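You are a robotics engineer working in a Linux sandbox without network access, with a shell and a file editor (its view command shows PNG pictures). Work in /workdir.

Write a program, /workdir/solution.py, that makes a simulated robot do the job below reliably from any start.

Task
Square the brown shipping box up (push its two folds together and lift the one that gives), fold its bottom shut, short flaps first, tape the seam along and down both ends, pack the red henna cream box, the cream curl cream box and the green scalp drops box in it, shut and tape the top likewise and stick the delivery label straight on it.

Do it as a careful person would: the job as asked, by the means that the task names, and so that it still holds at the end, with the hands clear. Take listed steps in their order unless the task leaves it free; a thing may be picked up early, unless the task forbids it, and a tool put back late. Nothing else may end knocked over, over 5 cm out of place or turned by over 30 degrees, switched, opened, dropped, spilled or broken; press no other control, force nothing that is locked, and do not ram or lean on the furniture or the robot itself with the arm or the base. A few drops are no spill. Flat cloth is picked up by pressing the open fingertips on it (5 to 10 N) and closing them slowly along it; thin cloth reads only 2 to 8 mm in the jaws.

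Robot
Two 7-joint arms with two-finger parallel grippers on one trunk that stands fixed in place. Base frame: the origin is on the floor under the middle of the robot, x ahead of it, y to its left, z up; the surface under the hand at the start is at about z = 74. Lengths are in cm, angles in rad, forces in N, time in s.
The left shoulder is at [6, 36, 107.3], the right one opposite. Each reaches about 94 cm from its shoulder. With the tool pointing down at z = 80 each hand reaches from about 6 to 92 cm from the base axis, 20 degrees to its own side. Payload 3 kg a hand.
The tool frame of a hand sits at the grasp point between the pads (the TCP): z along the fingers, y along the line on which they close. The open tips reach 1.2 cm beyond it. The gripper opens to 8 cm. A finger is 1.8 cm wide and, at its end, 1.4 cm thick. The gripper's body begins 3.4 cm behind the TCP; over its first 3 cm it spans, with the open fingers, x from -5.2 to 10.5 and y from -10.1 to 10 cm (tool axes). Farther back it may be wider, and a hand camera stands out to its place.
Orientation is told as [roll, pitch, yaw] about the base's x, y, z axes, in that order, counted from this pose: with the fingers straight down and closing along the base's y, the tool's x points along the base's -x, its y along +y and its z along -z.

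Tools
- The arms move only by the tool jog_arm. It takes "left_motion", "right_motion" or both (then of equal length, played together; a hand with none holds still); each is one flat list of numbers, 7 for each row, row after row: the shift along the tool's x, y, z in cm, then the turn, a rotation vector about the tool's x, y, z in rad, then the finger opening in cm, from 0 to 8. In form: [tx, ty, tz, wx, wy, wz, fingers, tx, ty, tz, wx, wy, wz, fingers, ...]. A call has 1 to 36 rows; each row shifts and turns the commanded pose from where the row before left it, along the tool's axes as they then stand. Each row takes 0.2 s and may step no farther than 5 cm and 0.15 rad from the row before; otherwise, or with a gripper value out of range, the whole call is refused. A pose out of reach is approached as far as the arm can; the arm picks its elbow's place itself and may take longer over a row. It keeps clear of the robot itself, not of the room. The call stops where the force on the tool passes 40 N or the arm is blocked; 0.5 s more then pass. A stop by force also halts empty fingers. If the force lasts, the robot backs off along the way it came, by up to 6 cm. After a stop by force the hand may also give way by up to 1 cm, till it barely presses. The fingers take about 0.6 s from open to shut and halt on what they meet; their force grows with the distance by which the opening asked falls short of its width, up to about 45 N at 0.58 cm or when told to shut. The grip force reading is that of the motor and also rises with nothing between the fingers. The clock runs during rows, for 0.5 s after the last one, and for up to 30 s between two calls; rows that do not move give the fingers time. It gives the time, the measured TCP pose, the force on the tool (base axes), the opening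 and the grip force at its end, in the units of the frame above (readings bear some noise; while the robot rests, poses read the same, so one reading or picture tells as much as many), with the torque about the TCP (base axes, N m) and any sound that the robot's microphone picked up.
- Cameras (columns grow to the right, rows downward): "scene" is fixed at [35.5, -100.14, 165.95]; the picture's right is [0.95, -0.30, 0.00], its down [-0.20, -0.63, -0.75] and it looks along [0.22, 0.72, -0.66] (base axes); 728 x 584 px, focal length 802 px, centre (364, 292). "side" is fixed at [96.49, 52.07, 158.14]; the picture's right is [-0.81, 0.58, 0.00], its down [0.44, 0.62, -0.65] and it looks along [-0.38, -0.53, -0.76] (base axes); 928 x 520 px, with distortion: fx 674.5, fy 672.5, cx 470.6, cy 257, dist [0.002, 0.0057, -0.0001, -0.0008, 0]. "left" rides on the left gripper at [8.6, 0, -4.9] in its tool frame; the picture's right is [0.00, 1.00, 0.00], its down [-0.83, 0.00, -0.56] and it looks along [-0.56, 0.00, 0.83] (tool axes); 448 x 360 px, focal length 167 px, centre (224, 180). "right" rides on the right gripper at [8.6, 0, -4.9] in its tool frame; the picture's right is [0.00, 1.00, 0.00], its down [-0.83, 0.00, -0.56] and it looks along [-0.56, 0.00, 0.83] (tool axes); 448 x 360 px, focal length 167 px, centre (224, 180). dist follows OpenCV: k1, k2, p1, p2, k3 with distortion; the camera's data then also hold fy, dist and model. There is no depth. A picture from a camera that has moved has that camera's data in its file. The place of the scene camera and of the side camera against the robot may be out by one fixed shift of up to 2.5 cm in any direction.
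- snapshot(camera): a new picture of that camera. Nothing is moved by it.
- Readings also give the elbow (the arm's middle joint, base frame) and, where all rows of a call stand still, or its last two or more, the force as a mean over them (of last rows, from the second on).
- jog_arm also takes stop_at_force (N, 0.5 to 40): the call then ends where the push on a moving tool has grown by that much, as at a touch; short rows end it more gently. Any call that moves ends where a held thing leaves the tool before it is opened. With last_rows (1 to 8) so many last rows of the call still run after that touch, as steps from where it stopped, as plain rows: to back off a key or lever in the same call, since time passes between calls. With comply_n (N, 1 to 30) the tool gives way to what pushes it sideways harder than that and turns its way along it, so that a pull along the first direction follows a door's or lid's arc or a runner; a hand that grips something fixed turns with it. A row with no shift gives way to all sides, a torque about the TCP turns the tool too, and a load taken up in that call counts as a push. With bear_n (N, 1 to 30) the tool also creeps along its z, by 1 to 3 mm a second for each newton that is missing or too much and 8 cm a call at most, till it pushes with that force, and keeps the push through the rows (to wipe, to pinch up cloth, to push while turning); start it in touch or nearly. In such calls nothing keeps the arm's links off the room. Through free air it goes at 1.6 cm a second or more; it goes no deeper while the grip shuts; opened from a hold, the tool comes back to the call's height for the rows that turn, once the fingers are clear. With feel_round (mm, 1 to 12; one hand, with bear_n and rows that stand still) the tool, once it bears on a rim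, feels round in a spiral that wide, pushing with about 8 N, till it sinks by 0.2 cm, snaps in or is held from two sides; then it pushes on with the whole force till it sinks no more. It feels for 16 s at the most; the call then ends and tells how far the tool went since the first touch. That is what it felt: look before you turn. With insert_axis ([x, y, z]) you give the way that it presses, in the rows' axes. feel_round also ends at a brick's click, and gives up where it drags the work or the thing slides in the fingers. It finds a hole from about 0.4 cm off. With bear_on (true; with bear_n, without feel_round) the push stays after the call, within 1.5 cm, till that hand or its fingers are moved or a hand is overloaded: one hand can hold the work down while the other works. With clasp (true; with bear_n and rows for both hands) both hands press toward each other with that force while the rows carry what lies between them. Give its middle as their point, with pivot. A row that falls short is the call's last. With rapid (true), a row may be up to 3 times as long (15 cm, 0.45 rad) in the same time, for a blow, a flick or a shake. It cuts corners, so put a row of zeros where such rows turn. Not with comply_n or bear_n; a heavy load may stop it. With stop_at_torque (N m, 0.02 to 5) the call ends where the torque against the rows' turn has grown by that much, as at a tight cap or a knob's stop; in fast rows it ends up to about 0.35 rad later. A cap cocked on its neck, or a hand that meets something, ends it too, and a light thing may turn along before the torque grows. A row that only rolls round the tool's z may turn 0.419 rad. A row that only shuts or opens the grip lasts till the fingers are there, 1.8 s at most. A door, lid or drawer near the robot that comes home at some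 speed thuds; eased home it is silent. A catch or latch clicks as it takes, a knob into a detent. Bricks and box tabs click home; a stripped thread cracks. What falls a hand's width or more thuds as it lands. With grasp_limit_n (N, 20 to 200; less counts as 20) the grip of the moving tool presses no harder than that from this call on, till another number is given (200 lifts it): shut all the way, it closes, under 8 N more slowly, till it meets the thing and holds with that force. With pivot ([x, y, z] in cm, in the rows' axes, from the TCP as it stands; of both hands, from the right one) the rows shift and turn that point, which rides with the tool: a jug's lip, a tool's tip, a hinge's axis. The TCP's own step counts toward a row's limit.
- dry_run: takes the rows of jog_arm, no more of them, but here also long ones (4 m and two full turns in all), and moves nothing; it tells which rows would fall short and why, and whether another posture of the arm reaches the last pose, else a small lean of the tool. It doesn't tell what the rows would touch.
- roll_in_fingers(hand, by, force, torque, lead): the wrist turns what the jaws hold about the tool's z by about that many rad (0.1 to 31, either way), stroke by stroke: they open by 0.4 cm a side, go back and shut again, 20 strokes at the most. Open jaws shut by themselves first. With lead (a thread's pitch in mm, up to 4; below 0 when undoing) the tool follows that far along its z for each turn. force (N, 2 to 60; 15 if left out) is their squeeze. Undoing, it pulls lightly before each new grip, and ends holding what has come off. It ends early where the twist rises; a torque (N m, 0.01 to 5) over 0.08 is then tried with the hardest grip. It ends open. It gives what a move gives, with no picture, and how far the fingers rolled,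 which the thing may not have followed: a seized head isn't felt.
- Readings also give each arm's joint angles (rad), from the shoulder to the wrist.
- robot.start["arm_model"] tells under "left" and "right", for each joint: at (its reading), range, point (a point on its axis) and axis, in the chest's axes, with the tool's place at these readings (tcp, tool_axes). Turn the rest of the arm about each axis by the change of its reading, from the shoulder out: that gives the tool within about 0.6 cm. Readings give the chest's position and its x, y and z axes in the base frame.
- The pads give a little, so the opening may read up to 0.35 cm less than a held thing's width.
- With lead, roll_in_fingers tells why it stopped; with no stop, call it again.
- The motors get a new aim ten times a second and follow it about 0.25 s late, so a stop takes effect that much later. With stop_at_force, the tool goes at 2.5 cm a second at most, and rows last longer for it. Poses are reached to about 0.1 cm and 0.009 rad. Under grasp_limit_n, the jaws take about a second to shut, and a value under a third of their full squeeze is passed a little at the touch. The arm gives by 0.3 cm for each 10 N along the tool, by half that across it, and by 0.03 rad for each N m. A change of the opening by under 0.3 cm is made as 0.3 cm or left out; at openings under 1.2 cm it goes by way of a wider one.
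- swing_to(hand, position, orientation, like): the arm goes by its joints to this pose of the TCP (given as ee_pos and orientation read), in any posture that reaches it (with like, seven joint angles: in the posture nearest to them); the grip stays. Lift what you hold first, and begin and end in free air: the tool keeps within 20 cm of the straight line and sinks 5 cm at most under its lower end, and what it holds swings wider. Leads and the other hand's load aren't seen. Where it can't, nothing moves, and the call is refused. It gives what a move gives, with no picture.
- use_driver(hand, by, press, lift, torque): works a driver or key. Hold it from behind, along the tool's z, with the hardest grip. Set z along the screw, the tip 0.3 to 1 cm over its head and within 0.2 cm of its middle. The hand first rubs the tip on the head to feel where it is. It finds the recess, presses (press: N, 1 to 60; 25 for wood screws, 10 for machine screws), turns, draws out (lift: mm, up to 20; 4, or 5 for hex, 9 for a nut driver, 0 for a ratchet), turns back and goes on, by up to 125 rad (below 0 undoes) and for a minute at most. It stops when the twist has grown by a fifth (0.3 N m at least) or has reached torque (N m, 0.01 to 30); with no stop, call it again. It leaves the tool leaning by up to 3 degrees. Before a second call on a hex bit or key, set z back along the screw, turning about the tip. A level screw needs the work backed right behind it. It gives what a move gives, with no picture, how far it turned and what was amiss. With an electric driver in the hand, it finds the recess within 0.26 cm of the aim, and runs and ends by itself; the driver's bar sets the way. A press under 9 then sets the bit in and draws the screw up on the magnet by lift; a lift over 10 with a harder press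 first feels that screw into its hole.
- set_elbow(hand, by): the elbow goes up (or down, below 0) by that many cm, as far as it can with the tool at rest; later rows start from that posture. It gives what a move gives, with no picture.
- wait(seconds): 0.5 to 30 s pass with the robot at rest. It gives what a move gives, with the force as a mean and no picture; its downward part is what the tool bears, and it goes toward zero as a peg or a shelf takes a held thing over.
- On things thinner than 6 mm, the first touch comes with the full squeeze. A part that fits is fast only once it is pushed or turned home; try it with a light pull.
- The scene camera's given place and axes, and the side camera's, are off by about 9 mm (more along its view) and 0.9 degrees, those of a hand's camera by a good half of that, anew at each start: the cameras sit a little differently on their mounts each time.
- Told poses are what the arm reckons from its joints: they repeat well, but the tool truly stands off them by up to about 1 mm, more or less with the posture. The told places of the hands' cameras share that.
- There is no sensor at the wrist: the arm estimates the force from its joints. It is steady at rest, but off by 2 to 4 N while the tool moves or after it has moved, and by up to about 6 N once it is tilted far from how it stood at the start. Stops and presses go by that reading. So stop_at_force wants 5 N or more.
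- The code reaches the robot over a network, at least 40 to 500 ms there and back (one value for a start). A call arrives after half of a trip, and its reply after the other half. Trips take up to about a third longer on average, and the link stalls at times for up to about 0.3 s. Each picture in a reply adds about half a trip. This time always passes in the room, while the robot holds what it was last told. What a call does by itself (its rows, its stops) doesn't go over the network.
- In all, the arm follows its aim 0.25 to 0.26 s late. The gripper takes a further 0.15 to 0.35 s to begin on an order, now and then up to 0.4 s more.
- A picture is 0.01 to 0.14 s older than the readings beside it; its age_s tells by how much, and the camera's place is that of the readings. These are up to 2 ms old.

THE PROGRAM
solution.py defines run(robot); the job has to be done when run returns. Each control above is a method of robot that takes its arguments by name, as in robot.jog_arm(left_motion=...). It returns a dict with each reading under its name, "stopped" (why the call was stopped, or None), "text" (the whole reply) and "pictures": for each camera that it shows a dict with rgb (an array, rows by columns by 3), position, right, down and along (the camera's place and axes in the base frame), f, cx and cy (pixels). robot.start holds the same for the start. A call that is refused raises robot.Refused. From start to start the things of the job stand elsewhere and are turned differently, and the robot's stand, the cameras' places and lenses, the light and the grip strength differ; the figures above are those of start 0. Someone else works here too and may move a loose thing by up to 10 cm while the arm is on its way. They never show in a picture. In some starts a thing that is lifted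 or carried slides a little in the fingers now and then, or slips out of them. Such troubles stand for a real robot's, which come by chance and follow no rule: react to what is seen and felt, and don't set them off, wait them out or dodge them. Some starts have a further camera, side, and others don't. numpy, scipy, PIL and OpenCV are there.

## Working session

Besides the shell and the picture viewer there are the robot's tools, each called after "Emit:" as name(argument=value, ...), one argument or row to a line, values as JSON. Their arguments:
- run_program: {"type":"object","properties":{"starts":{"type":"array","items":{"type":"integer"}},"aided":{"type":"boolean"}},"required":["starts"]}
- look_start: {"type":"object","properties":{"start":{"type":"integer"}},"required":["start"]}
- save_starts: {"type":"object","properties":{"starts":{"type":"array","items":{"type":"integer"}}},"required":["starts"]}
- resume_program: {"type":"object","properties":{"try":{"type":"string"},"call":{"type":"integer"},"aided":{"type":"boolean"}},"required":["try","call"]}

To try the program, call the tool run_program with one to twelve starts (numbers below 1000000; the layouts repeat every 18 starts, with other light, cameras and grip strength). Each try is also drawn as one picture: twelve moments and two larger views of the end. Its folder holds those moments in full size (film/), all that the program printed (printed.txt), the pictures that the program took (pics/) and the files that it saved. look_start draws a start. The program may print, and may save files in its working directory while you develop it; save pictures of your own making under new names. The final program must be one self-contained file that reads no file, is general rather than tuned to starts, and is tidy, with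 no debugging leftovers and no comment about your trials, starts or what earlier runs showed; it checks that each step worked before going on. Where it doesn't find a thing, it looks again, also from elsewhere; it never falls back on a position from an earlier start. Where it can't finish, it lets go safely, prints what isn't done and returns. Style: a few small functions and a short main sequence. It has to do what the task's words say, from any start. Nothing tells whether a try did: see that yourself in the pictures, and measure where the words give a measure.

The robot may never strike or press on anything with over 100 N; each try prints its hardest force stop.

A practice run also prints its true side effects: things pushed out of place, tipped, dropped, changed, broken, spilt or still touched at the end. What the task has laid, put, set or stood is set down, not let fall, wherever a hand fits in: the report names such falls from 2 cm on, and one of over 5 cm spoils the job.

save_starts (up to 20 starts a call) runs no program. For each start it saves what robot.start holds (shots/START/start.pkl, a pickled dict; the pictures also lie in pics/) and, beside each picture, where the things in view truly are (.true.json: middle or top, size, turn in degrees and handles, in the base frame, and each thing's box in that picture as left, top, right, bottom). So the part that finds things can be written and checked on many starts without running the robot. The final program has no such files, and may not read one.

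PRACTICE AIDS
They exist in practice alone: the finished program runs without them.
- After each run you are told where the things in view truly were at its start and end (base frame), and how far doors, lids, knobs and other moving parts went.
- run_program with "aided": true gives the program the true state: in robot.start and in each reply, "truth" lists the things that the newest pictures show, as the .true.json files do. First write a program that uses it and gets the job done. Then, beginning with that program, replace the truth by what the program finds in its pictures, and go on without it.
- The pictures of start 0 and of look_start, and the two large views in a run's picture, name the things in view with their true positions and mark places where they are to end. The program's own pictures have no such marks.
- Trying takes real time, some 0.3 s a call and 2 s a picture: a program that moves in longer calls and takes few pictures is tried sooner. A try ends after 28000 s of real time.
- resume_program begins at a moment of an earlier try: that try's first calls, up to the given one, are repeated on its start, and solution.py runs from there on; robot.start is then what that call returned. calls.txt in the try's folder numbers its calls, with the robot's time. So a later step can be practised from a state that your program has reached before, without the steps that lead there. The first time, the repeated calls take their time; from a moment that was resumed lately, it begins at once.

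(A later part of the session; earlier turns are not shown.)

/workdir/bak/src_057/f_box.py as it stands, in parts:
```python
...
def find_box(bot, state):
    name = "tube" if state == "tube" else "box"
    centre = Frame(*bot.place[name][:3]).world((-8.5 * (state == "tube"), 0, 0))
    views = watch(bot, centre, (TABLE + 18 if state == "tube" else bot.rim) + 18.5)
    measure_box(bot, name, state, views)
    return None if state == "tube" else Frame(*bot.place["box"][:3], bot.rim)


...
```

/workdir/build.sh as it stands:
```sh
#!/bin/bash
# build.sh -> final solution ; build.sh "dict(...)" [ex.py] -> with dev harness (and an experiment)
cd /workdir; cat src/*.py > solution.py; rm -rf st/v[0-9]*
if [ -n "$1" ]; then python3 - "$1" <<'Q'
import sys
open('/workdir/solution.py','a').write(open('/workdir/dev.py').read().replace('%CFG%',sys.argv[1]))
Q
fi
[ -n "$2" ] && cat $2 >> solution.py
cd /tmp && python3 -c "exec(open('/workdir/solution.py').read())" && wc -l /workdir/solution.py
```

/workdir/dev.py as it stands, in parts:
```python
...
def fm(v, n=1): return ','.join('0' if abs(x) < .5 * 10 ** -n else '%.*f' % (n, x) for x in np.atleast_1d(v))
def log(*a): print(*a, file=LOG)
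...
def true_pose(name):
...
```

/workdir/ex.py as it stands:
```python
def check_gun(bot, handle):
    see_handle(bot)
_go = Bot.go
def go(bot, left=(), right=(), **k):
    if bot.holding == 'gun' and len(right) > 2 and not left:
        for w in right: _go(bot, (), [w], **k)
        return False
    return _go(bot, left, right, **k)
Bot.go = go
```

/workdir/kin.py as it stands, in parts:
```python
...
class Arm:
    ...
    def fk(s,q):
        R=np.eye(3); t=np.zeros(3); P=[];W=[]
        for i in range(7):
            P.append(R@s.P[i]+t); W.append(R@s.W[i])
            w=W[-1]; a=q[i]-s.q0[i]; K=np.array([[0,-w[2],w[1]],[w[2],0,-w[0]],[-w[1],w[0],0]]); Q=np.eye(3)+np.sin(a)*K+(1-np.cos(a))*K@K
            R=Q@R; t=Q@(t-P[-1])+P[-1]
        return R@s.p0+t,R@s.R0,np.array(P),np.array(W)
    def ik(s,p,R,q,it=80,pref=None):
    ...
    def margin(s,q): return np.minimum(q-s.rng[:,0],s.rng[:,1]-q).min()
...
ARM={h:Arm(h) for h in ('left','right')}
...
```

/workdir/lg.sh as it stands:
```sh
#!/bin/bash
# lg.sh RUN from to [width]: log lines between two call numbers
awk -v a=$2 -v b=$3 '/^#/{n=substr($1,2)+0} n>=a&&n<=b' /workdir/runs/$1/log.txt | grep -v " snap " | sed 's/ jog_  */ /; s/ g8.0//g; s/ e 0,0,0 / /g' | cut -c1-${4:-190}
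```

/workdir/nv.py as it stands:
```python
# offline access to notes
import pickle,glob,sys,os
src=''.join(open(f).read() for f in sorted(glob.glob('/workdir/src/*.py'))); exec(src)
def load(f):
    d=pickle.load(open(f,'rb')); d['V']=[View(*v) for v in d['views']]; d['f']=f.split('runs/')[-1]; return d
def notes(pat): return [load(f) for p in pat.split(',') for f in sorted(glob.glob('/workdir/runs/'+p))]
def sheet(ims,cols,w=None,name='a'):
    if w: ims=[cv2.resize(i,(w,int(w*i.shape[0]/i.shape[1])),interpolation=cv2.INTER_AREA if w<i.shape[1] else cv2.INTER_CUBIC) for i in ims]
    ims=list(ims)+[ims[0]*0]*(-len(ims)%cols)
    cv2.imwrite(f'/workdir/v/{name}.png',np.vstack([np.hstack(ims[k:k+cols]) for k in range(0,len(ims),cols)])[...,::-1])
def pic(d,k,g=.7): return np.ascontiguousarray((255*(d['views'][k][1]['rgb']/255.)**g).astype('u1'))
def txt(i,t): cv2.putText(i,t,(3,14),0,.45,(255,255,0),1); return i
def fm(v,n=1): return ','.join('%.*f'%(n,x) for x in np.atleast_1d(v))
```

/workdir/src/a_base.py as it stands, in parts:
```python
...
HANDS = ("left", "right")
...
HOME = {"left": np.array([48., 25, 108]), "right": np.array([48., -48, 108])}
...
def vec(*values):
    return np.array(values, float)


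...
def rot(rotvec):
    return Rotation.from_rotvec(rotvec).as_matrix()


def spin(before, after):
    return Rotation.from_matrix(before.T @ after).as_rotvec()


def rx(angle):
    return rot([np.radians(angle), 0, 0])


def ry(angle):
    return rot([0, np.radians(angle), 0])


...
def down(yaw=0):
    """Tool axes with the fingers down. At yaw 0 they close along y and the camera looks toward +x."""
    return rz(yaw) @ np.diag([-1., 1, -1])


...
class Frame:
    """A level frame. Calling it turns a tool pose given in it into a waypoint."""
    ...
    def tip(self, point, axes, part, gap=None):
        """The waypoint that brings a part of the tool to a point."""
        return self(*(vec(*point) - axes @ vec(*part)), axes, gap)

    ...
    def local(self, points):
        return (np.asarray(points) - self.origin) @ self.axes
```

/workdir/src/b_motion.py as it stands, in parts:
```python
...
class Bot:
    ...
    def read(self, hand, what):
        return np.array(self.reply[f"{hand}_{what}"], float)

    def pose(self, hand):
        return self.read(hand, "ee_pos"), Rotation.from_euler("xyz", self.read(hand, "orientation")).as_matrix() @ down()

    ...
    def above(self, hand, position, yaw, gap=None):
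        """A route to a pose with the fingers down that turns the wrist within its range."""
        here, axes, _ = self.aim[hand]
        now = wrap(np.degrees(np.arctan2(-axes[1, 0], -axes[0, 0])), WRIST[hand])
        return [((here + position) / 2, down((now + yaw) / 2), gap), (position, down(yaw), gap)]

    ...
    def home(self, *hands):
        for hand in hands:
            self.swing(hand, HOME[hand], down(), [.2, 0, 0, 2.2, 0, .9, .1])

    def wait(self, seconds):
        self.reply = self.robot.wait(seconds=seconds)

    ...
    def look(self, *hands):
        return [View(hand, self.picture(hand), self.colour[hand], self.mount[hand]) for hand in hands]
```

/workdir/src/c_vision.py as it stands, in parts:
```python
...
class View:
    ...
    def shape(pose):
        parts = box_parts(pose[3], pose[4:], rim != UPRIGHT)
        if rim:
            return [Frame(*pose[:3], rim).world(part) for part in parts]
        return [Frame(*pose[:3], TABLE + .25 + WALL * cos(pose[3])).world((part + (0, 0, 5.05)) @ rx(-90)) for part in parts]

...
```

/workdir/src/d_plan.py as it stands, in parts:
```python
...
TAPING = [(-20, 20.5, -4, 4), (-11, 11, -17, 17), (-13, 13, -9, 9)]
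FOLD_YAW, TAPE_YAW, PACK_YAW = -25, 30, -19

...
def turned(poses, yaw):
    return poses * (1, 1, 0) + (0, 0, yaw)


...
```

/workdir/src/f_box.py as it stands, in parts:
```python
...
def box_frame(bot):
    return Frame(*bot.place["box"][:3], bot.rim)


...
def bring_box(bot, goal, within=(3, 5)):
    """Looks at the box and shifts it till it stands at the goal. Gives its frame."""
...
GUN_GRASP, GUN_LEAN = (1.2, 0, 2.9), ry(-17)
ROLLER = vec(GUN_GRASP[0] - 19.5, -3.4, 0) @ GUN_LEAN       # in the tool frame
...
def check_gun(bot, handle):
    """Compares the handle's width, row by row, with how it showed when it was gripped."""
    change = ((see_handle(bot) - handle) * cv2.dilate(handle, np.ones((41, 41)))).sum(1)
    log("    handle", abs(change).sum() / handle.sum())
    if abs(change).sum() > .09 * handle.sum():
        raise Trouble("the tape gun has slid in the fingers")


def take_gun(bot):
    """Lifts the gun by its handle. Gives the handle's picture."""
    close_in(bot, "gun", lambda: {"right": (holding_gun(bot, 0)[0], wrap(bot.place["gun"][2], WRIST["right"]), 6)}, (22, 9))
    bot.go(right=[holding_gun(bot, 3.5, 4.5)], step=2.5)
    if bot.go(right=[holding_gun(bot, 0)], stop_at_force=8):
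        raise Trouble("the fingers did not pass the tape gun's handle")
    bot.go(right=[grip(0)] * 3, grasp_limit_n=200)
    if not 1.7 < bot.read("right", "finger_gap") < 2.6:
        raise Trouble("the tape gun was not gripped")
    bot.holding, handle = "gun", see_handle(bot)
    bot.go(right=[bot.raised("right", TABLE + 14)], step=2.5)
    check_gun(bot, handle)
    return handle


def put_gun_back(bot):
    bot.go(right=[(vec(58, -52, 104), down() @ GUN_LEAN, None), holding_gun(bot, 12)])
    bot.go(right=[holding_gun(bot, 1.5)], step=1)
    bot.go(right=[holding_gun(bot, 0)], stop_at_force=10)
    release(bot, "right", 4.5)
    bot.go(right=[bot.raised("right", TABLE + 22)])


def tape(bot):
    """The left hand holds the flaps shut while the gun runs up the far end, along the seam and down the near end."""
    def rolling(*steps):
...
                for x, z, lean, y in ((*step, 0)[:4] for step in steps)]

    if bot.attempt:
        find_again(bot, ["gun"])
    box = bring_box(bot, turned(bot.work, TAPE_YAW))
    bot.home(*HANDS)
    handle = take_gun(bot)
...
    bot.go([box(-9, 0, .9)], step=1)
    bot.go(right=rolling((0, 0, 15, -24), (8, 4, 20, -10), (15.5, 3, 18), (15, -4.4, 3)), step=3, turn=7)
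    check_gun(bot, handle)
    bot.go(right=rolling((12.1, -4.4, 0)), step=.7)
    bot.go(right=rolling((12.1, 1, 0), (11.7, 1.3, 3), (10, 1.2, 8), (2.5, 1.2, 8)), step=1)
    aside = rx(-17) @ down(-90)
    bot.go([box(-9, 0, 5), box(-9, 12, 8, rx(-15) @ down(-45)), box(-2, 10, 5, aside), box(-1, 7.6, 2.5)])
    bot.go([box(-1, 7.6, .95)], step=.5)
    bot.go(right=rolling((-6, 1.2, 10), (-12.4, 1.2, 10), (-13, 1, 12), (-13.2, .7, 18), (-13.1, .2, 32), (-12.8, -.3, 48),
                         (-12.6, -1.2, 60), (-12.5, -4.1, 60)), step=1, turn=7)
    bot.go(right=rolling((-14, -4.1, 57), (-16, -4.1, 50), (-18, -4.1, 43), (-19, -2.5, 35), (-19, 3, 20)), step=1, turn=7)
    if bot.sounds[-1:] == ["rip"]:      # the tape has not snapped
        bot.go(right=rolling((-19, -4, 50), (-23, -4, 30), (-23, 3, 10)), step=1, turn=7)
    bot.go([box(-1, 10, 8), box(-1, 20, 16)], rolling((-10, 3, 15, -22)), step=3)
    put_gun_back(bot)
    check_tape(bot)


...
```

View /workdir/v/a.png

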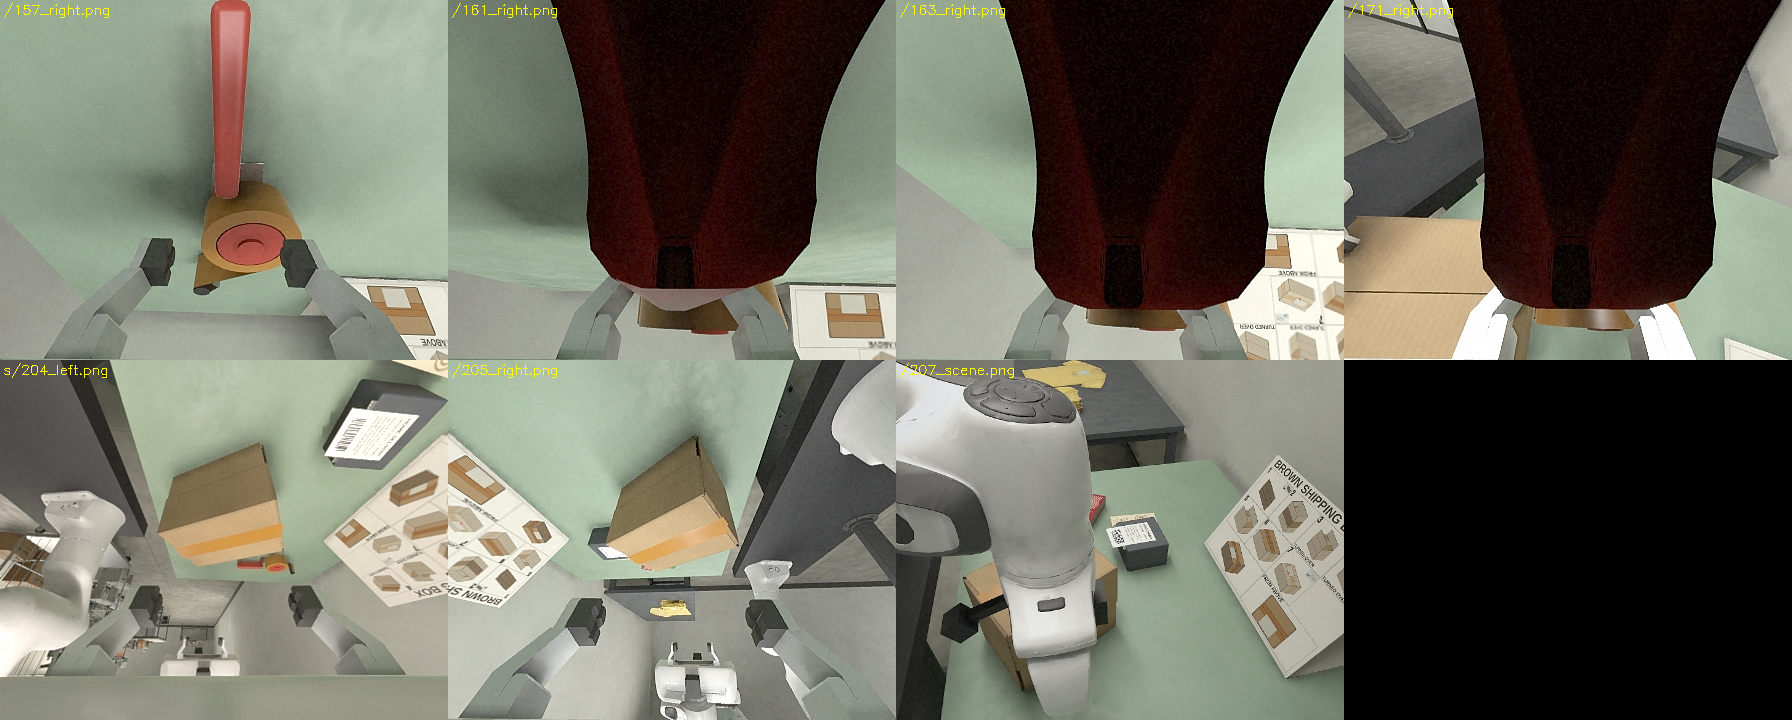

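```bash
cd /workdir
cat > t.py <<'E'
import kin
exec(open('nv.py').read())
a=kin.ARM['right']
def track(work,yaw,rim,steps):
    box=Frame(*work,yaw,rim); q=np.array([.2,0,0,2.2,0,.9,.1]); out=[]
    prev=(vec(58,-52,104),down()@GUN_LEAN)
    for s in steps:
        x,z,lean,y=(*s,0)[:4]
        P,R,_=box.tip((x,y,z),ry(-lean-90)@rx(-90)@GUN_LEAN,ROLLER)
        for t in np.linspace(0,1,4)[1:]:
            q,e=a.ik(prev[0]+t*(P-prev[0]),prev[1]@rot(t*spin(prev[1],R)),q,20,pref=np.array([0,.3,0,1.8,0,1.2,-.8]))
        prev=(P,R); out.append((s,e,q.copy(),a.fk(q)[2],P+R@(10.5,0,-4.9)))
    return out
for work,rim in (((54,-14),84.25),((54,-14),92.65),((47,-20),84.25),((47,-20),92.65)):
  for yaw in (30,45,55):
    o=track(work,yaw,rim,[(0,0,15,-24),(8,4,20,-10),(15.5,3,25),(12.1,-4.4,25),(10,1.4,3),(-12.4,1.4,3),(-13,0,50),(-12.5,-4.1,80),(-18,-4.1,70)])
    print(work,rim,yaw,' | '.join('e%.0f m%.2f(%d) d%.0f c%.0f'%(e,a.margin(q),np.minimum(q-a.rng[:,0],a.rng[:,1]-q).argmin()+1,norm(w[5]-(6,-36,107.3)),norm(c-(6,-36,107.3))) for s,e,q,w,c in [o[k] for k in (3,4,6,7,8)]))
E
python3 t.py; grep -h "fit gun" runs/063*/log.txt | awk '{print $4,$6}' | tr '\n' ';'
```

```text
(54, -14) 84.25 30 e0 m1.19(2) d56 c56 | e0 m1.10(2) d62 c65 | e0 m0.27(4) d30 c20 | e0 m0.31(4) d31 c23 | e0 m0.20(4) d28 c17
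(54, -14) 84.25 45 e0 m1.07(2) d60 c56 | e0 m0.96(2) d66 c65 | e0 m0.60(4) d40 c26 | e0 m0.63(4) d41 c29 | e0 m0.55(4) d39 c25
(54, -14) 84.25 55 e0 m1.00(2) d63 c56 | e0 m0.87(2) d68 c65 | e0 m0.83(4) d47 c31 | e0 m0.87(4) d48 c34 | e0 m0.81(4) d46 c31
(54, -14) 92.65 30 e0 m1.22(4) d56 c56 | e0 m1.04(7) d63 c67 | e0 m0.29(4) d31 c21 | e0 m0.21(4) d28 c17 | e0 m0.13(4) d25 c11
(54, -14) 92.65 45 e0 m1.20(2) d60 c57 | e0 m1.03(7) d67 c67 | e0 m0.62(4) d41 c27 | e0 m0.57(4) d39 c24 | e0 m0.52(4) d38 c21
(54, -14) 92.65 55 e0 m1.11(2) d63 c57 | e0 m0.93(2) d69 c66 | e0 m0.86(4) d47 c32 | e0 m0.82(4) d46 c30 | e0 m0.79(4) d45 c29
(47, -20) 84.25 30 e0 m0.94(4) d50 c47 | e0 m1.19(4) d56 c57 | e0 m0.17(4) d27 c13 | e0 m0.25(4) d29 c21 | e0 m0.17(4) d27 c16
(47, -20) 84.25 45 e0 m1.09(4) d53 c47 | e0 m1.23(2) d59 c56 | e0 m0.48(4) d37 c20 | e0 m0.55(4) d39 c27 | e0 m0.50(4) d37 c24
(47, -20) 84.25 55 e0 m1.19(4) d56 c47 | e0 m1.18(2) d61 c56 | e0 m0.69(4) d43 c26 | e0 m0.77(4) d45 c32 | e0 m0.73(4) d44 c31
(47, -20) 92.65 30 e0 m0.95(4) d50 c48 | e0 m1.19(7) d57 c58 | e0 m0.21(4) d28 c15 | e0 m0.16(4) d27 c13 | e0 m0.12(4) d25 c10
(47, -20) 92.65 45 e0 m1.11(4) d54 c48 | e0 m1.19(6) d60 c58 | e0 m0.52(4) d38 c22 | e0 m0.50(4) d37 c22 | e0 m0.47(4) d36 c21
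(47, -20) 92.65 55 e0 m1.21(6) d56 c48 | e0 m1.08(6) d62 c57 | e0 m0.73(4) d44 c27 | e0 m0.72(4) d44 c28 | e0 m0.71(4) d43 c28
q0.91 0.13,0.19,-0.01;q0.95 0.11,0.12,-0.19;q0.62 0.04,0.06,0.18;q0.95 0.05,0.11,-0.09;q0.64 -0.01,0.02,0.28;q0.92 0.03,-0.12,0.50;q0.95 0.02,-0.06,0.16;q0.62 -0.09,-0.18,0.46;q0.90 -0.01,0.05,-0.32;q0.94 -0.01,0.08,-0.70;q0.62 -0.14,-0.04,-0.28;q0.94 -0.09,-0.04,-0.39;q0.61 -0.16,-0.12,0.05;q0.92 0,-0.07,0.15;q0.95 -0.13,-0.09,0;q0.63 -0.29,-0.14,0.24;q0.96 -0.04,-0.09,0.26;q0.84 -0.09,-0.03,-0.18;q0.62 -0.32,-0.15,0.31;q0.96 -0.05,-0.17,0.53;q0.84 -0.16,-0.06,0.12;q0.61 -0.33,-0.19,0.64;q0.96 0,-0.15,0.18;q0.91 -0.07,-0.09,-0.13;q0.60 -0.29,-0.21,0.18;q0.89 0.15,-0.08,0.45;q0.92 0.01,-0.10,0.06;q0.61 -0.07,-0.24,0.50;q0.42 -1.60,-0.56,-20.41;q0.42 -1.63,-0.56,-20.56;q0.36 -1.04,-0.30,-18.20;q0.42 -3.43,0.18,-0.43;q0.43 -3.52,0.14,-0.17;q0.52 -4.03,-6.82,-0.33;q0.37 -4.00,-6.20,-0.54;q0.37 -4.01,-6.23,-0.56;q0.52 -3.97,-6.23,-0.07;q0.51 -0.87,-0.27,-17.19;q0.51 -0.86,-0.27,-17.14;q0.32 -1.07,-0.25,-18.43;q0.48 -4.00,-6.79,-0.37;q0.37 -3.98,-6.20,-0.25;q0.37 -3.98,-6.23,-0.34;q0.53 -4.00,-6.22,-0.22;q0.53 -0.93,-0.28,-17.49;q0.53 -0.93,-0.28,-17.49;q0.36 -1.30,-0.25,-19.70;q0.43 -3.46,0.17,-0.53;q0.42 -3.53,0.14,-0.06;q0.42 -3.47,0.14,-0.48;q0.67 -3.46,0.22,-0.46;q0.92 0.22,0.02,0.26;q0.93 0.19,0.06,-0.17;q0.95 0.11,-0.01,-0.25;q0.62 -0.03,-0.12,0.13;q0.92 0.14,-0.04,0.54;q0.91 -0.05,-0.12,0.25;q0.64 -0.03,-0.07,0.37;q0.92 0.20,0.03,-0.35;q0.93 0.09,-0.04,-0.57;q0.62 0.02,-0.12,-0.10;q0.93 0.16,0,0.51;q0.93 0,-0.05,0.27;q0.60 0,-0.07,0.36;q0.93 -0.08,0.05,-0.22;q0.92 -0.09,0.08,-0.51;q0.89 -0.06,0.14,-0.47;q0.64 -0.28,0.04,-0.27;q0.89 -0.04,-0.03,-0.05;q0.93 -0.09,0.07,-0.50;q0.63 -0.24,-0.05,-0.05;q0.90 -0.01,-0.03,-0.07;q0.91 0.03,0.06,-0.38;q0.61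 -0.17,-0.04,-0.11;q0.91 -0.02,-0.04,-0.05;q0.93 0.03,0.06,-0.19;q0.62 -0.19,-0.05,0.12;q0.91 0.12,-0.02,-0.01;q0.92 0.13,-0.08,0.06;q0.95 -0.02,-0.22,-0.34;q0.66 -0.09,-0.31,0.04;q0.92 0.16,-0.06,0.62;q0.90 0.17,-0.06,0.52;q0.91 0.17,-0.04,0.57;q0.94 -0.03,0.06,-0.30;q0.93 -0.04,0.03,-0.82;q0.61 -0.09,-0.11,-0.37;q0.94 0,-0.04,0.77;q0.94 -0.04,-0.16,0.55;q0.61 -0.11,-0.22,0.63;q0.95 -0.11,-0.02,-0.66;q0.64 -0.13,-0.13,-0.27;q0.94 0,0.05,0.28;q0.95 0,-0.01,-0.17;q0.63 -0.12,-0.16,0.19;
```

```bash
cd /workdir; cat dry.py; sed -n 1,30p pl.py
```

```text
from boxlib import *
class Dry:
    """kinematic stand-in for Bot: tracks the waypoints with local IK and reports joint margins"""
    def __init__(s,ql=None,qr=None):
        s.q={'left':np.array(ql if ql is not None else ARM['left'].q0),'right':np.array(qr if qr is not None else ARM['right'].q0)}
        s.cmd={h:ARM[h].fk(s.q[h])[:2] for h in s.q}; s.mem={}; s.n=0; s.worst={}
    def go(s,left=None,right=None,**kw):
        s.n+=1
        for h,w in (('left',left),('right',right)):
            if w is None: continue
            for x in (w if isinstance(w,list) else [w]):
                p=s.cmd[h][0] if x[0] is None else np.array(x[0],float); R=s.cmd[h][1] if len(x)<2 or x[1] is None else x[1]
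                ms,s.q[h]=track(h,s.q[h],[(p,R)],False); s.cmd[h]=(p,R)
                if ms[0]<s.worst.get(h,(9,))[0]: s.worst[h]=(round(float(ms[0]),2),s.n,fm(p,0),fm(s.q[h],1))
        pts={}
        for h in s.q:
            p,R,P,W=ARM[h].fk(s.q[h]); K=[P[1],P[3],P[5],p-R[:,2]*21,p-R[:,2]*12]
            pts[h]=np.vstack([np.linspace(K[i],K[i+1],8) for i in range(4)])
        d=np.linalg.norm(pts['left'][:,None]-pts['right'][None],axis=2).min()
        if d<s.worst.get('d',(99,))[0]: s.worst['d']=(round(float(d),1),s.n)
    def rep(s,t): print(t,s.worst); s.worst={}
    def wait(s,*a): pass
    def snap(s,*a): pass
    def rel(s,h,*d): return (s.cmd[h][0]+np.array(d,float),)
import sys,time
from sv import *
exec(''.join(open('src/'+f).read() for f in ('a_base.py','b_motion.py','c_vision.py','d_plan.py','e_steps.py')))
f=lambda v:','.join('%.0f'%x for x in v)
class B: pass
def draw(im,pose,fp,col):
    for a,b,c,d in fp:
        q=Frame(*pose[:3]).world([(a,c,0),(b,c,0),(b,d,0),(a,d,0)])[:,:2]
        cv2.polylines(im,[((q-CORNER)/CELL*1.5).astype(int)[:,::-1].copy()],True,col,1)
def plan(s,pics):
    bot=B(); bot.attempt=0; bot.mount={h:np.zeros(6) for h in HANDS}
    globals()['tour']=lambda b,l:pics
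    t=time.time(); survey(bot); path=choose_flat_path(bot); zone=work_zone(bot,path)
    im=np.dstack([(bot.table>0)*80+(bot.room>0)*60+zone*40]*3).astype('u1'); im=cv2.resize(im,None,fx=1.5,fy=1.5)
    for p in path[[0,7,14]]: draw(im,p,FLAT,(255,160,0))
    draw(im,path[-1],SQUARING_HANDS,(255,255,0)); draw(im,bot.work,FLIPPING,(0,0,255)); draw(im,bot.place['label'],FEEDER+LABEL_HAND,(255,255,255))
    o=''
    for n in CARTONS: draw(im,bot.place[n],carton_print(n),(255,0,0))
    for k in range(4):
        w=[n for n in CARTONS if crowding(clearance(zone), bot.place[n], carton_print(n), .7)]
        if not w: break
        n=max(w,key=lambda name: bot.place[name][1] + 99 * choose_grasp(bot, name)[1])
        if not choose_grasp(bot,n)[1]: o+=' NUDGE '+f(choose_nudge(bot,n)-bot.place[n])
        bot.place[n]=choose_parking(bot,n,zone); o+=' %s>%s'%(n,f(bot.place[n])); draw(im,bot.place[n],carton_print(n),(0,255,0))
    for n in CARTONS:
        if not choose_grasp(bot,n)[1]: o+=' late NUDGE %s '%n+f(choose_nudge(bot,n)-bot.place[n])
    print(s,'t%.1f'%(time.time()-t),'work',f(bot.work),'path',f(path[0]),f(path[7]),f(path[-1]),'crowd %.1f'%crowding(bot.room,path,FLAT,0).max(),o)
    im=im[::-1,::-1].copy(); cv2.putText(im,str(s),(4,16),0,.6,(255,255,0),2); return im
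if __name__=='__main__':
    ims=[]
```

```bash
cd /workdir; python3 - <<'E'
s=open('src/f_box.py').read()
a=s.index("    bot.go(right=rolling((0, 0, 15, -24)"); b=s.index("    aside = rx(-17)")
s=s[:a]+'''    bot.go(right=rolling((0, 0, 15, -24), (8, 4, 20, -10), (15.5, 3, 25), (15, -4.4, 25)), step=3, turn=7)
    check_gun(bot, handle)
    bot.go(right=rolling((12.1, -4.4, 25)), step=.7)
    bot.go(right=rolling((12.1, -2, 25), (12.1, 0, 25), (12.2, 1, 24), (12.1, 1.55, 20), (11, 1.5, 12), (9, 1.2, 4), (2.5, 1.2, 4)), step=1, turn=5)
'''+s[b:]
a=s.index("    bot.go(right=rolling((-6, 1.2, 10)"); b=s.index("    if bot.sounds[-1:]")
s=s[:a]+'''    bot.go(right=rolling((-6, 1.2, 4), (-11.5, 1.2, 4), (-12.4, 1.2, 10), (-12.9, .95, 25), (-13.1, .5, 45), (-13, 0, 62), (-12.8, -.8, 78),
                         (-12.75, -2.5, 79), (-12.75, -4.1, 79)), step=1, turn=7)
    bot.go(right=rolling((-14, -4.1, 75), (-16, -4.1, 68), (-18, -4.1, 60), (-19, -2.5, 45), (-19, 3, 20)), step=1, turn=7)
'''+s[b:]
s=s.replace("6)}, (22, 9))","6)}, (22, 13))")
open('src/f_box.py','w').write(s)
s=open('src/d_plan.py').read()
s=s.replace("FOLD_YAW, TAPE_YAW, PACK_YAW = -25, 30, -19","FOLD_YAW, TAPE_YAW, PACK_YAW = -25, 48, -19")
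open('src/d_plan.py','w').write(s)
E
cat >> ex.py <<'E'
def check_tape(bot):
    views = find_box(bot); box = box_frame(bot)
    bot.go([box(-8, 14, 16, down(-60)), box(-19, 9, 14, down(-45))], bot.above("right", HOME["right"], 0)); bot.look("left")
    bot.go([box(-8, 14, 16, down(-60)), box(-2, 20, 16, down(-90))], [box(10, -22, 16, down(60)), box(18, -7, 14, down(135))]); bot.look("right")
E
./build.sh "dict(last=5, once=1, src='063')" ex.py
cat > tl.sh <<'E'
#!/bin/bash
# tl.sh RUN : compact taping log
grep -v " snap \|^    fit" /workdir/runs/$1/log.txt | sed -n '/take_gun/,$p' | sed 's/ || .* B / B /; s/ || .*//; s/go:[0-9]* //; s/ jog_  */ /; s/ e [-0-9.,]* / /g; s/ g8.0//g; s/!! heard://; s/|[rl] [-0-9.,]* //g; s/:[0-9]* / /' | cut -c1-${2:-130}
E
chmod +x tl.sh
```

```text
1343 /workdir/solution.py
```

Emit:
resume_program(
  try="063_start13",
  call=110,
  aided=true,
)

```text
start 13: the program ran to its end; ended at 299 s after 59 calls; force stops 0; side effects: none; picture: runs/067_start13/film.png
truly, at the start (base frame, cm): brown shipping box middle [59.2, -21.8, 74.2], turned -1.0 degrees; red henna cream box middle [48.0, 1.5, 75.8], turned 91.0 degrees; brown shipping box inside top [59.1, -26.3, 82.8], turned -1.0 degrees; cream curl cream box middle [72.3, 10.1, 75.9], turned -93.0 degrees; green scalp drops box middle [49.9, 19.4, 75.8], turned -23.0 degrees; delivery label middle [68.7, -0.5, 81.5], turned -88.0 degrees; brown shipping box left wall middle [55.7, -21.8, 74.9], turned to 2.0 degrees (shut 90.0, open 0.0); brown shipping box left bottom flap middle [55.6, -30.8, 74.9], turned to 0.0 degrees (shut 90.0, open 0.0); brown shipping box front bottom flap middle [59.1, -31.2, 74.2], turned to 0.0 degrees (shut 90.0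, open 0.0); brown shipping box left top flap middle [55.8, -12.8, 74.9], turned to 0.0 degrees (shut 90.0, open 0.0); brown shipping box front top flap middle [59.3, -12.5, 74.2], turned to 0.0 degrees (shut 90.0, open 0.0); brown shipping box back wall middle [76.2, -22.0, 75.2], turned to 178.0 degrees (shut 90.0, open 0.0); brown shipping box back bottom flap middle [76.1, -31.4, 75.2], turned to 0.0 degrees (shut 90.0, open 0.0); brown shipping box back top flap middle [76.3, -12.7, 75.2], turned to 0.0 degrees (shut 90.0, open 0.0); label feeder middle [71.3, -0.4, 77.7], turned -88.0 degrees; brown shipping box right bottom flap middle [79.6, -31.1, 74.5], turned to -0.0 degrees (shut 90.0, open 0.0)
truly, at the end (base frame, cm): brown shipping box middle [52.2, -27.4, 87.6], turned 47.0 degrees; red henna cream box middle [60.9, 18.9, 75.8], turned -30.0 degrees; cream curl cream box middle [72.3, 10.1, 75.9], turned -93.0 degrees; green scalp drops box middle [49.9, 19.4, 75.8], turned -23.0 degrees; delivery label middle [68.7, -0.5, 81.5], turned -88.0 degrees; red tape gun middle [74.8, -68.4, 76.9], turned 44.0 degrees; brown shipping box back bottom flap middle [43.0, -18.1, 92.7], turned to 90.2 degrees (shut 90.0, open 0.0); brown shipping box back wall middle [39.9, -15.2, 87.6], turned to 91.8 degrees (shut 90.0, open 0.0); brown shipping box left bottom flap middle [40.7, -27.1, 92.3], turned to 90.0 degrees (shut 90.0, open 0.0); brown shipping box right bottom flap middle [51.3, -15.5, 92.3], turned to 90.0 degrees (shut 90.0, open 0.0); brown shipping box front bottom flap middle [49.0, -24.5, 92.8], turned to 89.5 degrees (shut 90.0, open 0.0); brown shipping box left wall middle [37.7, -30.2, 87.6], turned to 88.2 degrees (shut 90.0, open 0.0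); brown shipping box right wall middle [54.4, -12.4, 87.6], turned to 88.2 degrees (shut 90.0, open 0.0); brown shipping box back top flap middle [39.9, -15.2, 78.3], turned to 0.8 degrees (shut 90.0, open 0.0); brown shipping box left top flap middle [37.7, -30.2, 78.7], turned to 0.0 degrees (shut 90.0, open 0.0); brown shipping box right top flap middle [54.4, -12.4, 78.7], turned to -0.0 degrees (shut 90.0, open 0.0)
truly, parts that move: brown shipping box left wall turns from 90 (shut) to 0 (open) degrees: 2 at the start, 2 to 88.2 on the way, 88.2 at the end; brown shipping box left bottom flap turns from 90 (shut) to 0 (open) degrees: 0 at the start, 0 to 99.4 on the way, 90 at the end; brown shipping box front bottom flap turns from 90 (shut) to 0 (open) degrees: 0 at the start, 0 to 90.3 on the way, 89.5 at the end; brown shipping box left top flap turns from 90 (shut) to 0 (open) degrees: 0 at the start, 0 to 0 on the way, 0 at the end; brown shipping box front top flap turns from 90 (shut) to 0 (open) degrees: 0 at the start, 0 to 0.9 on the way, 0.5 at the end; brown shipping box back wall turns from 90 (shut) to 0 (open) degrees: 178 at the start, 91.8 to 178 on the way, 91.8 at the end; brown shipping box back bottom flap turns from 90 (shut) to 0 (open) degrees: 0 at the start, 0 to 90.4 on the way, 90.2 at the end; brown shipping box back top flap turns from 90 (shut) to 0 (open) degrees: 0 at the start, 0 to 1.5 on the way, 0.8 at the end
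step 5 call 168 Trouble('the gun slipped out of the hand')
FAILED 5 taping the bottom call 169
```

```bash
cd /workdir; ./lg.sh 067_start13 110 126 200 | sed 's/ || .*//' | grep "box\|reach\|leant"; ./tl.sh 067_start13
```

```text
    box 92.65 46.5,-20.1,-27.3,2.7,90.0,89.2,47.8,62.5 q0.75 err 0,-0.2,-0.3,0.3
#115 shift_box:918 |l 52.2,-9.1,89.8 e 0,0.1,0 F -4,1,-1 g5.0 |r 40.9,-31.1,89.8 e 0,-0.1,0 F 1,1,-1 g5.0
#116 shift_box:919 |l 51.4,-10.8,89.8 e 0.1,0.2,0 F -1,4,-2 g5.0 |r 41.8,-29.3,89.8 F -1,-1,0 g5.0
#117 shift_box:920 |l 39.4,-13.0,89.9 e 0,0.1,0.1 F -3,1,1 g5.0 |r 54.7,-26.9,89.8 e 0.1,-0.1,0 F 1,1,4 g5.0
#118 shift_box:921 |l 32.8,-7.0,101.8 e 0.1,0.1,0 F -3,-2,1 g5.0 |r 61.5,-32.9,101.8 e 0.1,0,0 F 1,1,3 g5.0
    box 92.65 46.0,-21.2,47.7,2.0,90.0,89.2,47.5,46.2 q0.86 err 0,0,-0.3,-0.3
#130 take_gun F 0,2,0 g4.5 B 52.2,-27.2,87.6 y48 t90
#131 take_gun F -2,1,2 g4.5
#132 take_gun F -2,2,1 g2.2/22
#134 take_gun F 1,1,-3 g2.2/22 H -4.54,1.72,0.07 t2 B 52.2,-27.2,87.6 y48 t90
#136 tape F 1,-1,1 F 0,3,-2 g2.2/22 H -4.51,1.74,0.04 t1 B 52.2,-27.2,87.6 y48 t90
#137 tape F 0,-0,14 g7.9 H -4.51,1.73,0.04 t1 B 52.2,-27.3,87.6 y48 t90
#138 tape F 1,0,0 g2.2/22 H -4.45,1.71,0.07 t91
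#139 tape F 1,1,-1 g2.2/22 H -4.44,1.73,0.05 t91 B 52.2,-27.2,87.6 y48 t90
#140 tape F 2,0,-1 g2.2/22 H -4.51,1.77,0.02 t91
#141 tape F 1,1,0 g2.2/22 H -4.46,1.74,-0.01 t91
#143 tape F 4,5,-1 g2.4/22 H -4.37,2.19,0.01 t91 B 52.1,-27.4,87.8 y48 t90
#144 tape F 3,1,-2 g2.3/22 H -4.50,2.05,0.04 t91 B 52.2,-27.3,87.7 y48 t90
#145 tape F 3,2,-3 g2.3/22 H -4.49,1.99,-0.01 t90 B 52.1,-27.3,87.7 y48 t90
#146 tape F 1,2,-1 g2.2/21 H -4.65,1.91,0.03 t90 B 52.2,-27.2,87.7 y48 t90
#147 tape F 2,2,2 g2.2/22 H -4.67,1.84,0.01 t91 B 52.2,-27.2,87.6 y48 t90
#148 tape F 4,4,4 g2.3/22  rip H -4.66,2.04,0.02 t91
#149 tape F 3,5,4 g2.6/22 H -4.42,2.55,-0.01 t89 B 52.2,-27.3,87.6 y48 t90
#150 tape F 1,1,11 g3.2/21 H -4.00,3.64,-0.03 t85 B 52.2,-27.5,87.6 y47 t90
#151 tape F -2,-1,0 H -4.01,3.63,-0.08 t85
#152 tape F -1,2,15 H -4.01,3.64,-0.02 t85 B 52.3,-27.5,87.6 y47 t90
#153 tape F 3,2,12 g3.1/21  rip, rip H -3.99,3.62,-0.09 t85 B 52.3,-27.6,87.6 y47 t90
#154 tape F 0,0,11 g3.1/22  rip H -4.01,3.58,-0.09 t85
#155 tape F 1,2,8 g2.9/22  rip H -4.25,3.12,-0.09 t86
#156 tape F 0,2,5 g2.5/22  rip H -4.42,2.40,-0.18 t87
#157 tape F 1,1,4 g2.4/22  rip H -4.54,2.28,-0.15 t87
#158 tape F 1,1,6 g2.4/22 H -4.57,2.31,-0.20 t87
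#159 tape F 1,0,6 g2.4/22 H -4.57,2.35,-0.19 t88
#160 tape F -1,1,6 g2.6/22 H -4.49,2.76,-0.17 t87
#161 tape F -0,1,8 g2.8/22 H -4.34,3.13,-0.20 t86
#162 tape F 0,1,6 g2.9/22 H -4.35,3.14,-0.17 t86
#163 tape F -4,-5,5 g2.9/22 H -4.29,3.17,-0.19 t85
#165 tape F 1,0,-1 g2.5/22 H -5.46,0.91,-0.32 t91
#166 tape F 1,0,-2 g2.2/22 H -5.49,1.67,-0.14 t90
#167 tape F -1,-1,-1 F 1,-1,0 g2.2/22 H -5.46,1.61,-0.12 t90 B 52.2,-27.4,87.6 y47 t90
#168 put_gun_back F 0,2,1 g0.0/17 !! stopped in row 17 (right hand): the held thing left the tool H -7.03,-4.62,11.88 t1
XX <- go <- put_gun_back:1009 <- tape:1042 Trouble('the gun slipped out of the hand')
```

```bash
cd /workdir; grep -n "check_tape.*snap\|taped" runs/063_start1/log.txt | head; ls runs/063_start1/pics | grep png | sed -n 60,75p | tr '\n' ' '; python3 - <<'E'
import cv2,numpy as np,glob
exec(open('nv.py').read())
def cr(f,c,w=600,h=440):
    i=cv2.imread(f)[...,::-1][c[1]:c[3],c[0]:c[2]]
    s=min(w/i.shape[1],h/i.shape[0]); i=cv2.resize(i,None,fx=s,fy=s,interpolation=cv2.INTER_CUBIC); o=np.zeros((h,w,3),'u1'); o[:i.shape[0],:i.shape[1]]=i[:h,:w]
    return txt(np.ascontiguousarray((255*(o/255.)**.9).astype('u1')),f[5:])
ims=[cr('runs/066_start13/pics/204_left.png',(150,130,300,240)),cr('runs/066_start13/pics/205_right.png',(150,110,300,220)),cr('runs/067_start13/pics/'+sorted(os.listdir('runs/067_start13/pics'))[-1],(0,0,728,584))]
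sheet(ims,3)
E
```

```text
200:#162 check_tape:1059 snap left
202:#164 check_tape:1061 snap right
204:    taped True True True rip rip rip rip rip rip rip rip rip rip snap
606:#501 check_tape:1059 snap left
608:#503 check_tape:1061 snap right
610:    taped True True True rip rip rip rip rip rip rip rip rip rip snap rip rip rip rip rip rip rip rip rip snap rip snap
244_left.png 259_left.png 262_left.png 263_right.png 267_left.png 269_left.png 272_left.png 275_left.png 277_left.png 281_left.png 283_left.png 286_scene.png 293_left.png 294_right.png 297_left.png 299_left.png 
```

View /workdir/v/a.png

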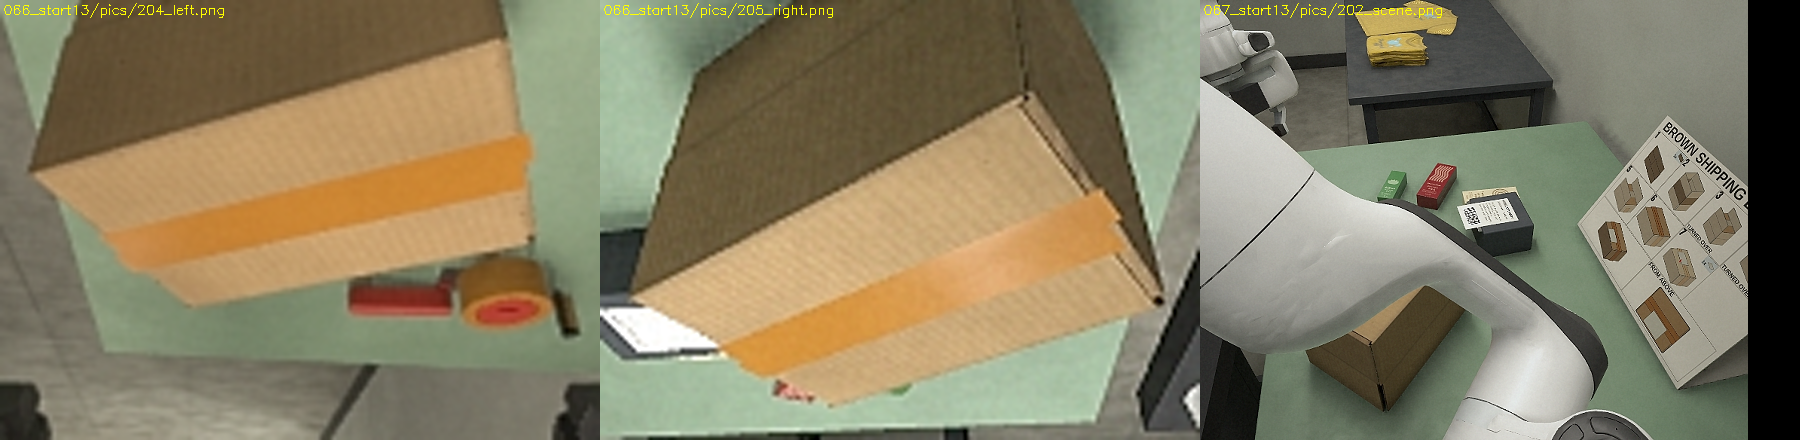

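```bash
cd /workdir; cat > ex.py <<'E'
def check_gun(bot, handle): pass
def setup(bot):
    box = bring_box(bot, turned(bot.work, TAPE_YAW)); bot.home(*HANDS); take_gun(bot)
    bot.go([box(-9, 10, 14, ry(-8) @ down(), 8), box(-9, 0, 12), box(-9, 0, 7)], [(vec(58, -52, 104), down() @ GUN_LEAN, None)])
    bot.go([box(-9, 0, .9)], step=1)
    def rolling(*steps):
        return [box.tip((x, y, z), ry(-lean - 90) @ rx(-90) @ GUN_LEAN, ROLLER) for x, z, lean, y in ((*step, 0)[:4] for step in steps)]
    def mv(*s, wait=0, **k):
        n = len(bot.sounds); bot.go(right=rolling(s), **{'step': 1, 'turn': 5, **k})
        if wait: bot.wait(wait); bot.sounds += re.findall(r"\w+", " ".join(re.findall("heard: (.*)", bot.reply['text'])))
        p, A = bot.pose('right'); H = (vec(*TRUTH['red tape gun']['centre']) - p) @ A @ GUN_LEAN.T; b = true_pose('box')
        log('R', fm(s, 2), 'F', fm(bot.read('right', 'force') @ box.axes), 'Ty %.2f' % (bot.read('right', 'ft_torque') @ box.axes)[1], 'H', fm(H, 2), 'tw %.1f' % np.degrees(np.arctan2(H[1], -H[0])),
            'g%.2f' % bot.read('right', 'finger_gap'), 'rol', fm(box.local(p + A @ ROLLER), 2), 'B', fm(box.local([*b[:2], 0])[:2]), *bot.sounds[n:])
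    bot.go(right=rolling((0, 0, 15, -24), (8, 4, 20, -10), (9, 3, 10)), step=3, turn=7)
    return box, rolling, mv
def ex5(bot):
    box, rolling, mv = setup(bot)
    for z in np.arange(2.3, 1.49, -.08): mv(9, z, 10, wait=.5)
    for x in (8.5, 8, 7, 6, 5, 4, 3, 2): mv(x, 1.5, 10)
    mv(2, 1.5, 10, wait=1)
    for x in (3, 4, 5, 6, 7): mv(x, 1.5, 10)
    mv(7, 4, 10); mv(7, 8, 10); mv(16, 4, 0); mv(15, -4.4, 0)
    for x in (13.8, 13.5, 13.2, 12.9, 12.6, 12.3, 12, 11.7, 11.4): mv(x, -4.4, 0, wait=.5)
    mv(11.4, -4.4, 0, wait=3)
    for z in (-3.9, -3.4, -2.4, -1.4, -.4): mv(11.4, z, 0)
    for x in (12, 12.6, 13.2, 13.8, 15, 19): mv(x, -.4, 0)
    mv(16, 5, 10)
    bot.go([box(-9, 0, 12), box(-1, 20, 16)], rolling((0, 5, 15, -22)), step=3)
    put_gun_back(bot)
    bot.go(right=[box(10, -22, 16, down(60), 8), box(18, -7, 14, down(135))]); bot.look("right")
EX[5] = ex5
E
./build.sh "dict(last=5, once=1, src='063')" ex.py
```

```text
1361 /workdir/solution.py
```

Emit:
resume_program(
  try="063_start13",
  call=110,
  aided=true,
)

```text
start 13: the program ran to its end; ended at 251 s after 28 calls; force stops 1, the hardest at 71 N; side effects: order carton back bottom is still touched; order carton front bottom is still touched; order gun is still touched; picture: runs/068_start13/film.png
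truly, at the start (base frame, cm): brown shipping box middle [59.2, -21.8, 74.2], turned -1.0 degrees; red henna cream box middle [48.0, 1.5, 75.8], turned 91.0 degrees; brown shipping box inside top [59.1, -26.3, 82.8], turned -1.0 degrees; cream curl cream box middle [72.3, 10.1, 75.9], turned -93.0 degrees; green scalp drops box middle [49.9, 19.4, 75.8], turned -23.0 degrees; delivery label middle [68.7, -0.5, 81.5], turned -88.0 degrees; brown shipping box left wall middle [55.7, -21.8, 74.9], turned to 2.0 degrees (shut 90.0, open 0.0); brown shipping box left bottom flap middle [55.6, -30.8, 74.9], turned to 0.0 degrees (shut 90.0, open 0.0); brown shipping box front bottom flap middle [59.1, -31.2, 74.2], turned to 0.0 degrees (shut 90.0, open 0.0); brown shipping box left top flap middle [55.8, -12.8, 74.9], turned to 0.0 degrees (shut 90.0, open 0.0); brown shipping box front top flap middle [59.3, -12.5, 74.2], turned to 0.0 degrees (shut 90.0, open 0.0); brown shipping box back wall middle [76.2, -22.0, 75.2], turned to 178.0 degrees (shut 90.0, open 0.0); brown shipping box back bottom flap middle [76.1, -31.4, 75.2], turned to 0.0 degrees (shut 90.0, open 0.0); brown shipping box back top flap middle [76.3, -12.7, 75.2], turned to 0.0 degrees (shut 90.0, open 0.0); label feeder middle [71.3, -0.4, 77.7], turned -88.0 degrees; brown shipping box right bottom flap middle [79.6, -31.1, 74.5], turned to -0.0 degrees (shut 90.0, open 0.0)
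truly, at the end (base frame, cm): brown shipping box middle [51.9, -27.4, 87.6], turned 48.0 degrees; red henna cream box middle [60.9, 18.9, 75.8], turned -30.0 degrees; cream curl cream box middle [72.3, 10.1, 75.9], turned -93.0 degrees; green scalp drops box middle [49.9, 19.4, 75.8], turned -23.0 degrees; delivery label middle [68.7, -0.5, 81.5], turned -88.0 degrees; brown shipping box left bottom flap middle [40.5, -27.3, 92.3], turned to 90.3 degrees (shut 90.0, open 0.0); red tape gun middle [64.3, -37.1, 107.2], turned 40.0 degrees; brown shipping box left wall middle [37.5, -30.4, 87.6], turned to 87.7 degrees (shut 90.0, open 0.0); brown shipping box front bottom flap middle [48.7, -24.5, 92.9], turned to 87.2 degrees (shut 90.0, open 0.0); brown shipping box back bottom flap middle [42.6, -18.2, 92.9], turned to 87.8 degrees (shut 90.0, open 0.0); brown shipping box back wall middle [39.4, -15.3, 87.6], turned to 92.3 degrees (shut 90.0, open 0.0); brown shipping box left top flap middle [37.5, -30.4, 78.7], turned to 0.0 degrees (shut 90.0, open 0.0); brown shipping box right bottom flap middle [50.8, -15.4, 92.1], turned to 92.4 degrees (shut 90.0, open 0.0); brown shipping box front top flap middle [51.9, -27.4, 78.3], turned to 0.2 degrees (shut 90.0, open 0.0); brown shipping box back top flap middle [39.5, -15.4, 78.3], turned to 1.4 degrees (shut 90.0, open 0.0); brown shipping box right wall middle [53.8, -12.3, 87.6], turned to 87.7 degrees (shut 90.0, open 0.0)
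truly, parts that move: brown shipping box left wall turns from 90 (shut) to 0 (open) degrees: 2 at the start, 2 to 87.7 on the way, 87.7 at the end; brown shipping box left bottom flap turns from 90 (shut) to 0 (open) degrees: 0 at the start, 0 to 99.4 on the way, 90.3 at the end; brown shipping box front bottom flap turns from 90 (shut) to 0 (open) degrees: 0 at the start, 0 to 89.2 on the way, 87.2 at the end; brown shipping box left top flap turns from 90 (shut) to 0 (open) degrees: 0 at the start, 0 to 0 on the way, 0 at the end; brown shipping box front top flap turns from 90 (shut) to 0 (open) degrees: 0 at the start, 0 to 0.6 on the way, 0.2 at the end; brown shipping box back wall turns from 90 (shut) to 0 (open) degrees: 178 at the start, 92.3 to 178 on the way, 92.3 at the end; brown shipping box back bottom flap turns from 90 (shut) to 0 (open) degrees: 0 at the start, 0 to 90.3 on the way, 87.8 at the end; brown shipping box back top flap turns from 90 (shut) to 0 (open) degrees: 0 at the start, 0 to 1.5 on the way, 1.4 at the end
step 5 call 137 Trouble('stopped in row 15 (left hand): the force on the tool passed its limit at 71 N (the readings are from after the stop) (hand on the other arm);
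FAILED 5 taping the bottom call 138
```

```bash
cd /workdir; grep "^R\|^XX" runs/068_start13/log.txt | cut -c3-
```

```text
 go:163 <- setup:1344 <- ex5:1347 Trouble('stopped in row 15 (left hand): the force on the tool passed its limit at 71 N (the readings are from after the stop) (hand on the other arm); the commanded pose is now the measured one')
```

```bash
cd /workdir; ./lg.sh 068_start13 132 140 250; sed -n 1344p solution.py
```

```text
#132 take_gun:999 |r 67.4,-63.9,76.9 e 0,0.1,0 F 0,3,0 g2.2/22
#134 take_gun:1003 |r 67.5,-63.9,87.9 e 0.1,0.1,-0.1 F -0,3,-3 g2.2/22 H -4.38,1.69,0.05 t2 || W=88 bb=48 fb=49 rb=99 B 51.9,-27.5,87.6 y48 t90
#135 setup:1334 |l 39.7,-28.2,99.5 e 0.1,0,-0.1 F 0,0,0 |r 58.0,-52.0,103.9 e 0,0,-0.1 F 0,1,-4 g2.2/22 H -4.36,1.72,0.11 t1 || W=88 bb=48 fb=49 lb=99 rb=99 B 51.9,-27.5,87.6 y48 t90
#136 setup:1335 |l 39.8,-28.3,94.2 e 0.1,-0.1,0.7 F 1,1,14 g7.9 H -4.38,1.70,0.13 t1 || W=88 lb=98 rb=99 B 51.9,-27.5,87.6 y48 t90
#137 setup:1344 |r 62.3,-39.2,111.0 e 10.5,-24.4,-3.3 F 2,2,-1 g2.2/22 !! the right upper arm leant on something, up to 42 N hardest press of base, trunk or arm so far: 35 N stopped in row 15 (left hand): F passed its limit at 71 N (the readings are 
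XX go:163 <- setup:1344 <- ex5:1347 Trouble('stopped in row 15 (left hand): the force on the tool passed its limit at 71 N (the readings are from after the stop) (hand on the other arm); the commanded pose is now the measured one')
    bot.go(right=rolling((0, 0, 15, -24), (8, 4, 20, -10), (9, 3, 10)), step=3, turn=7)
```

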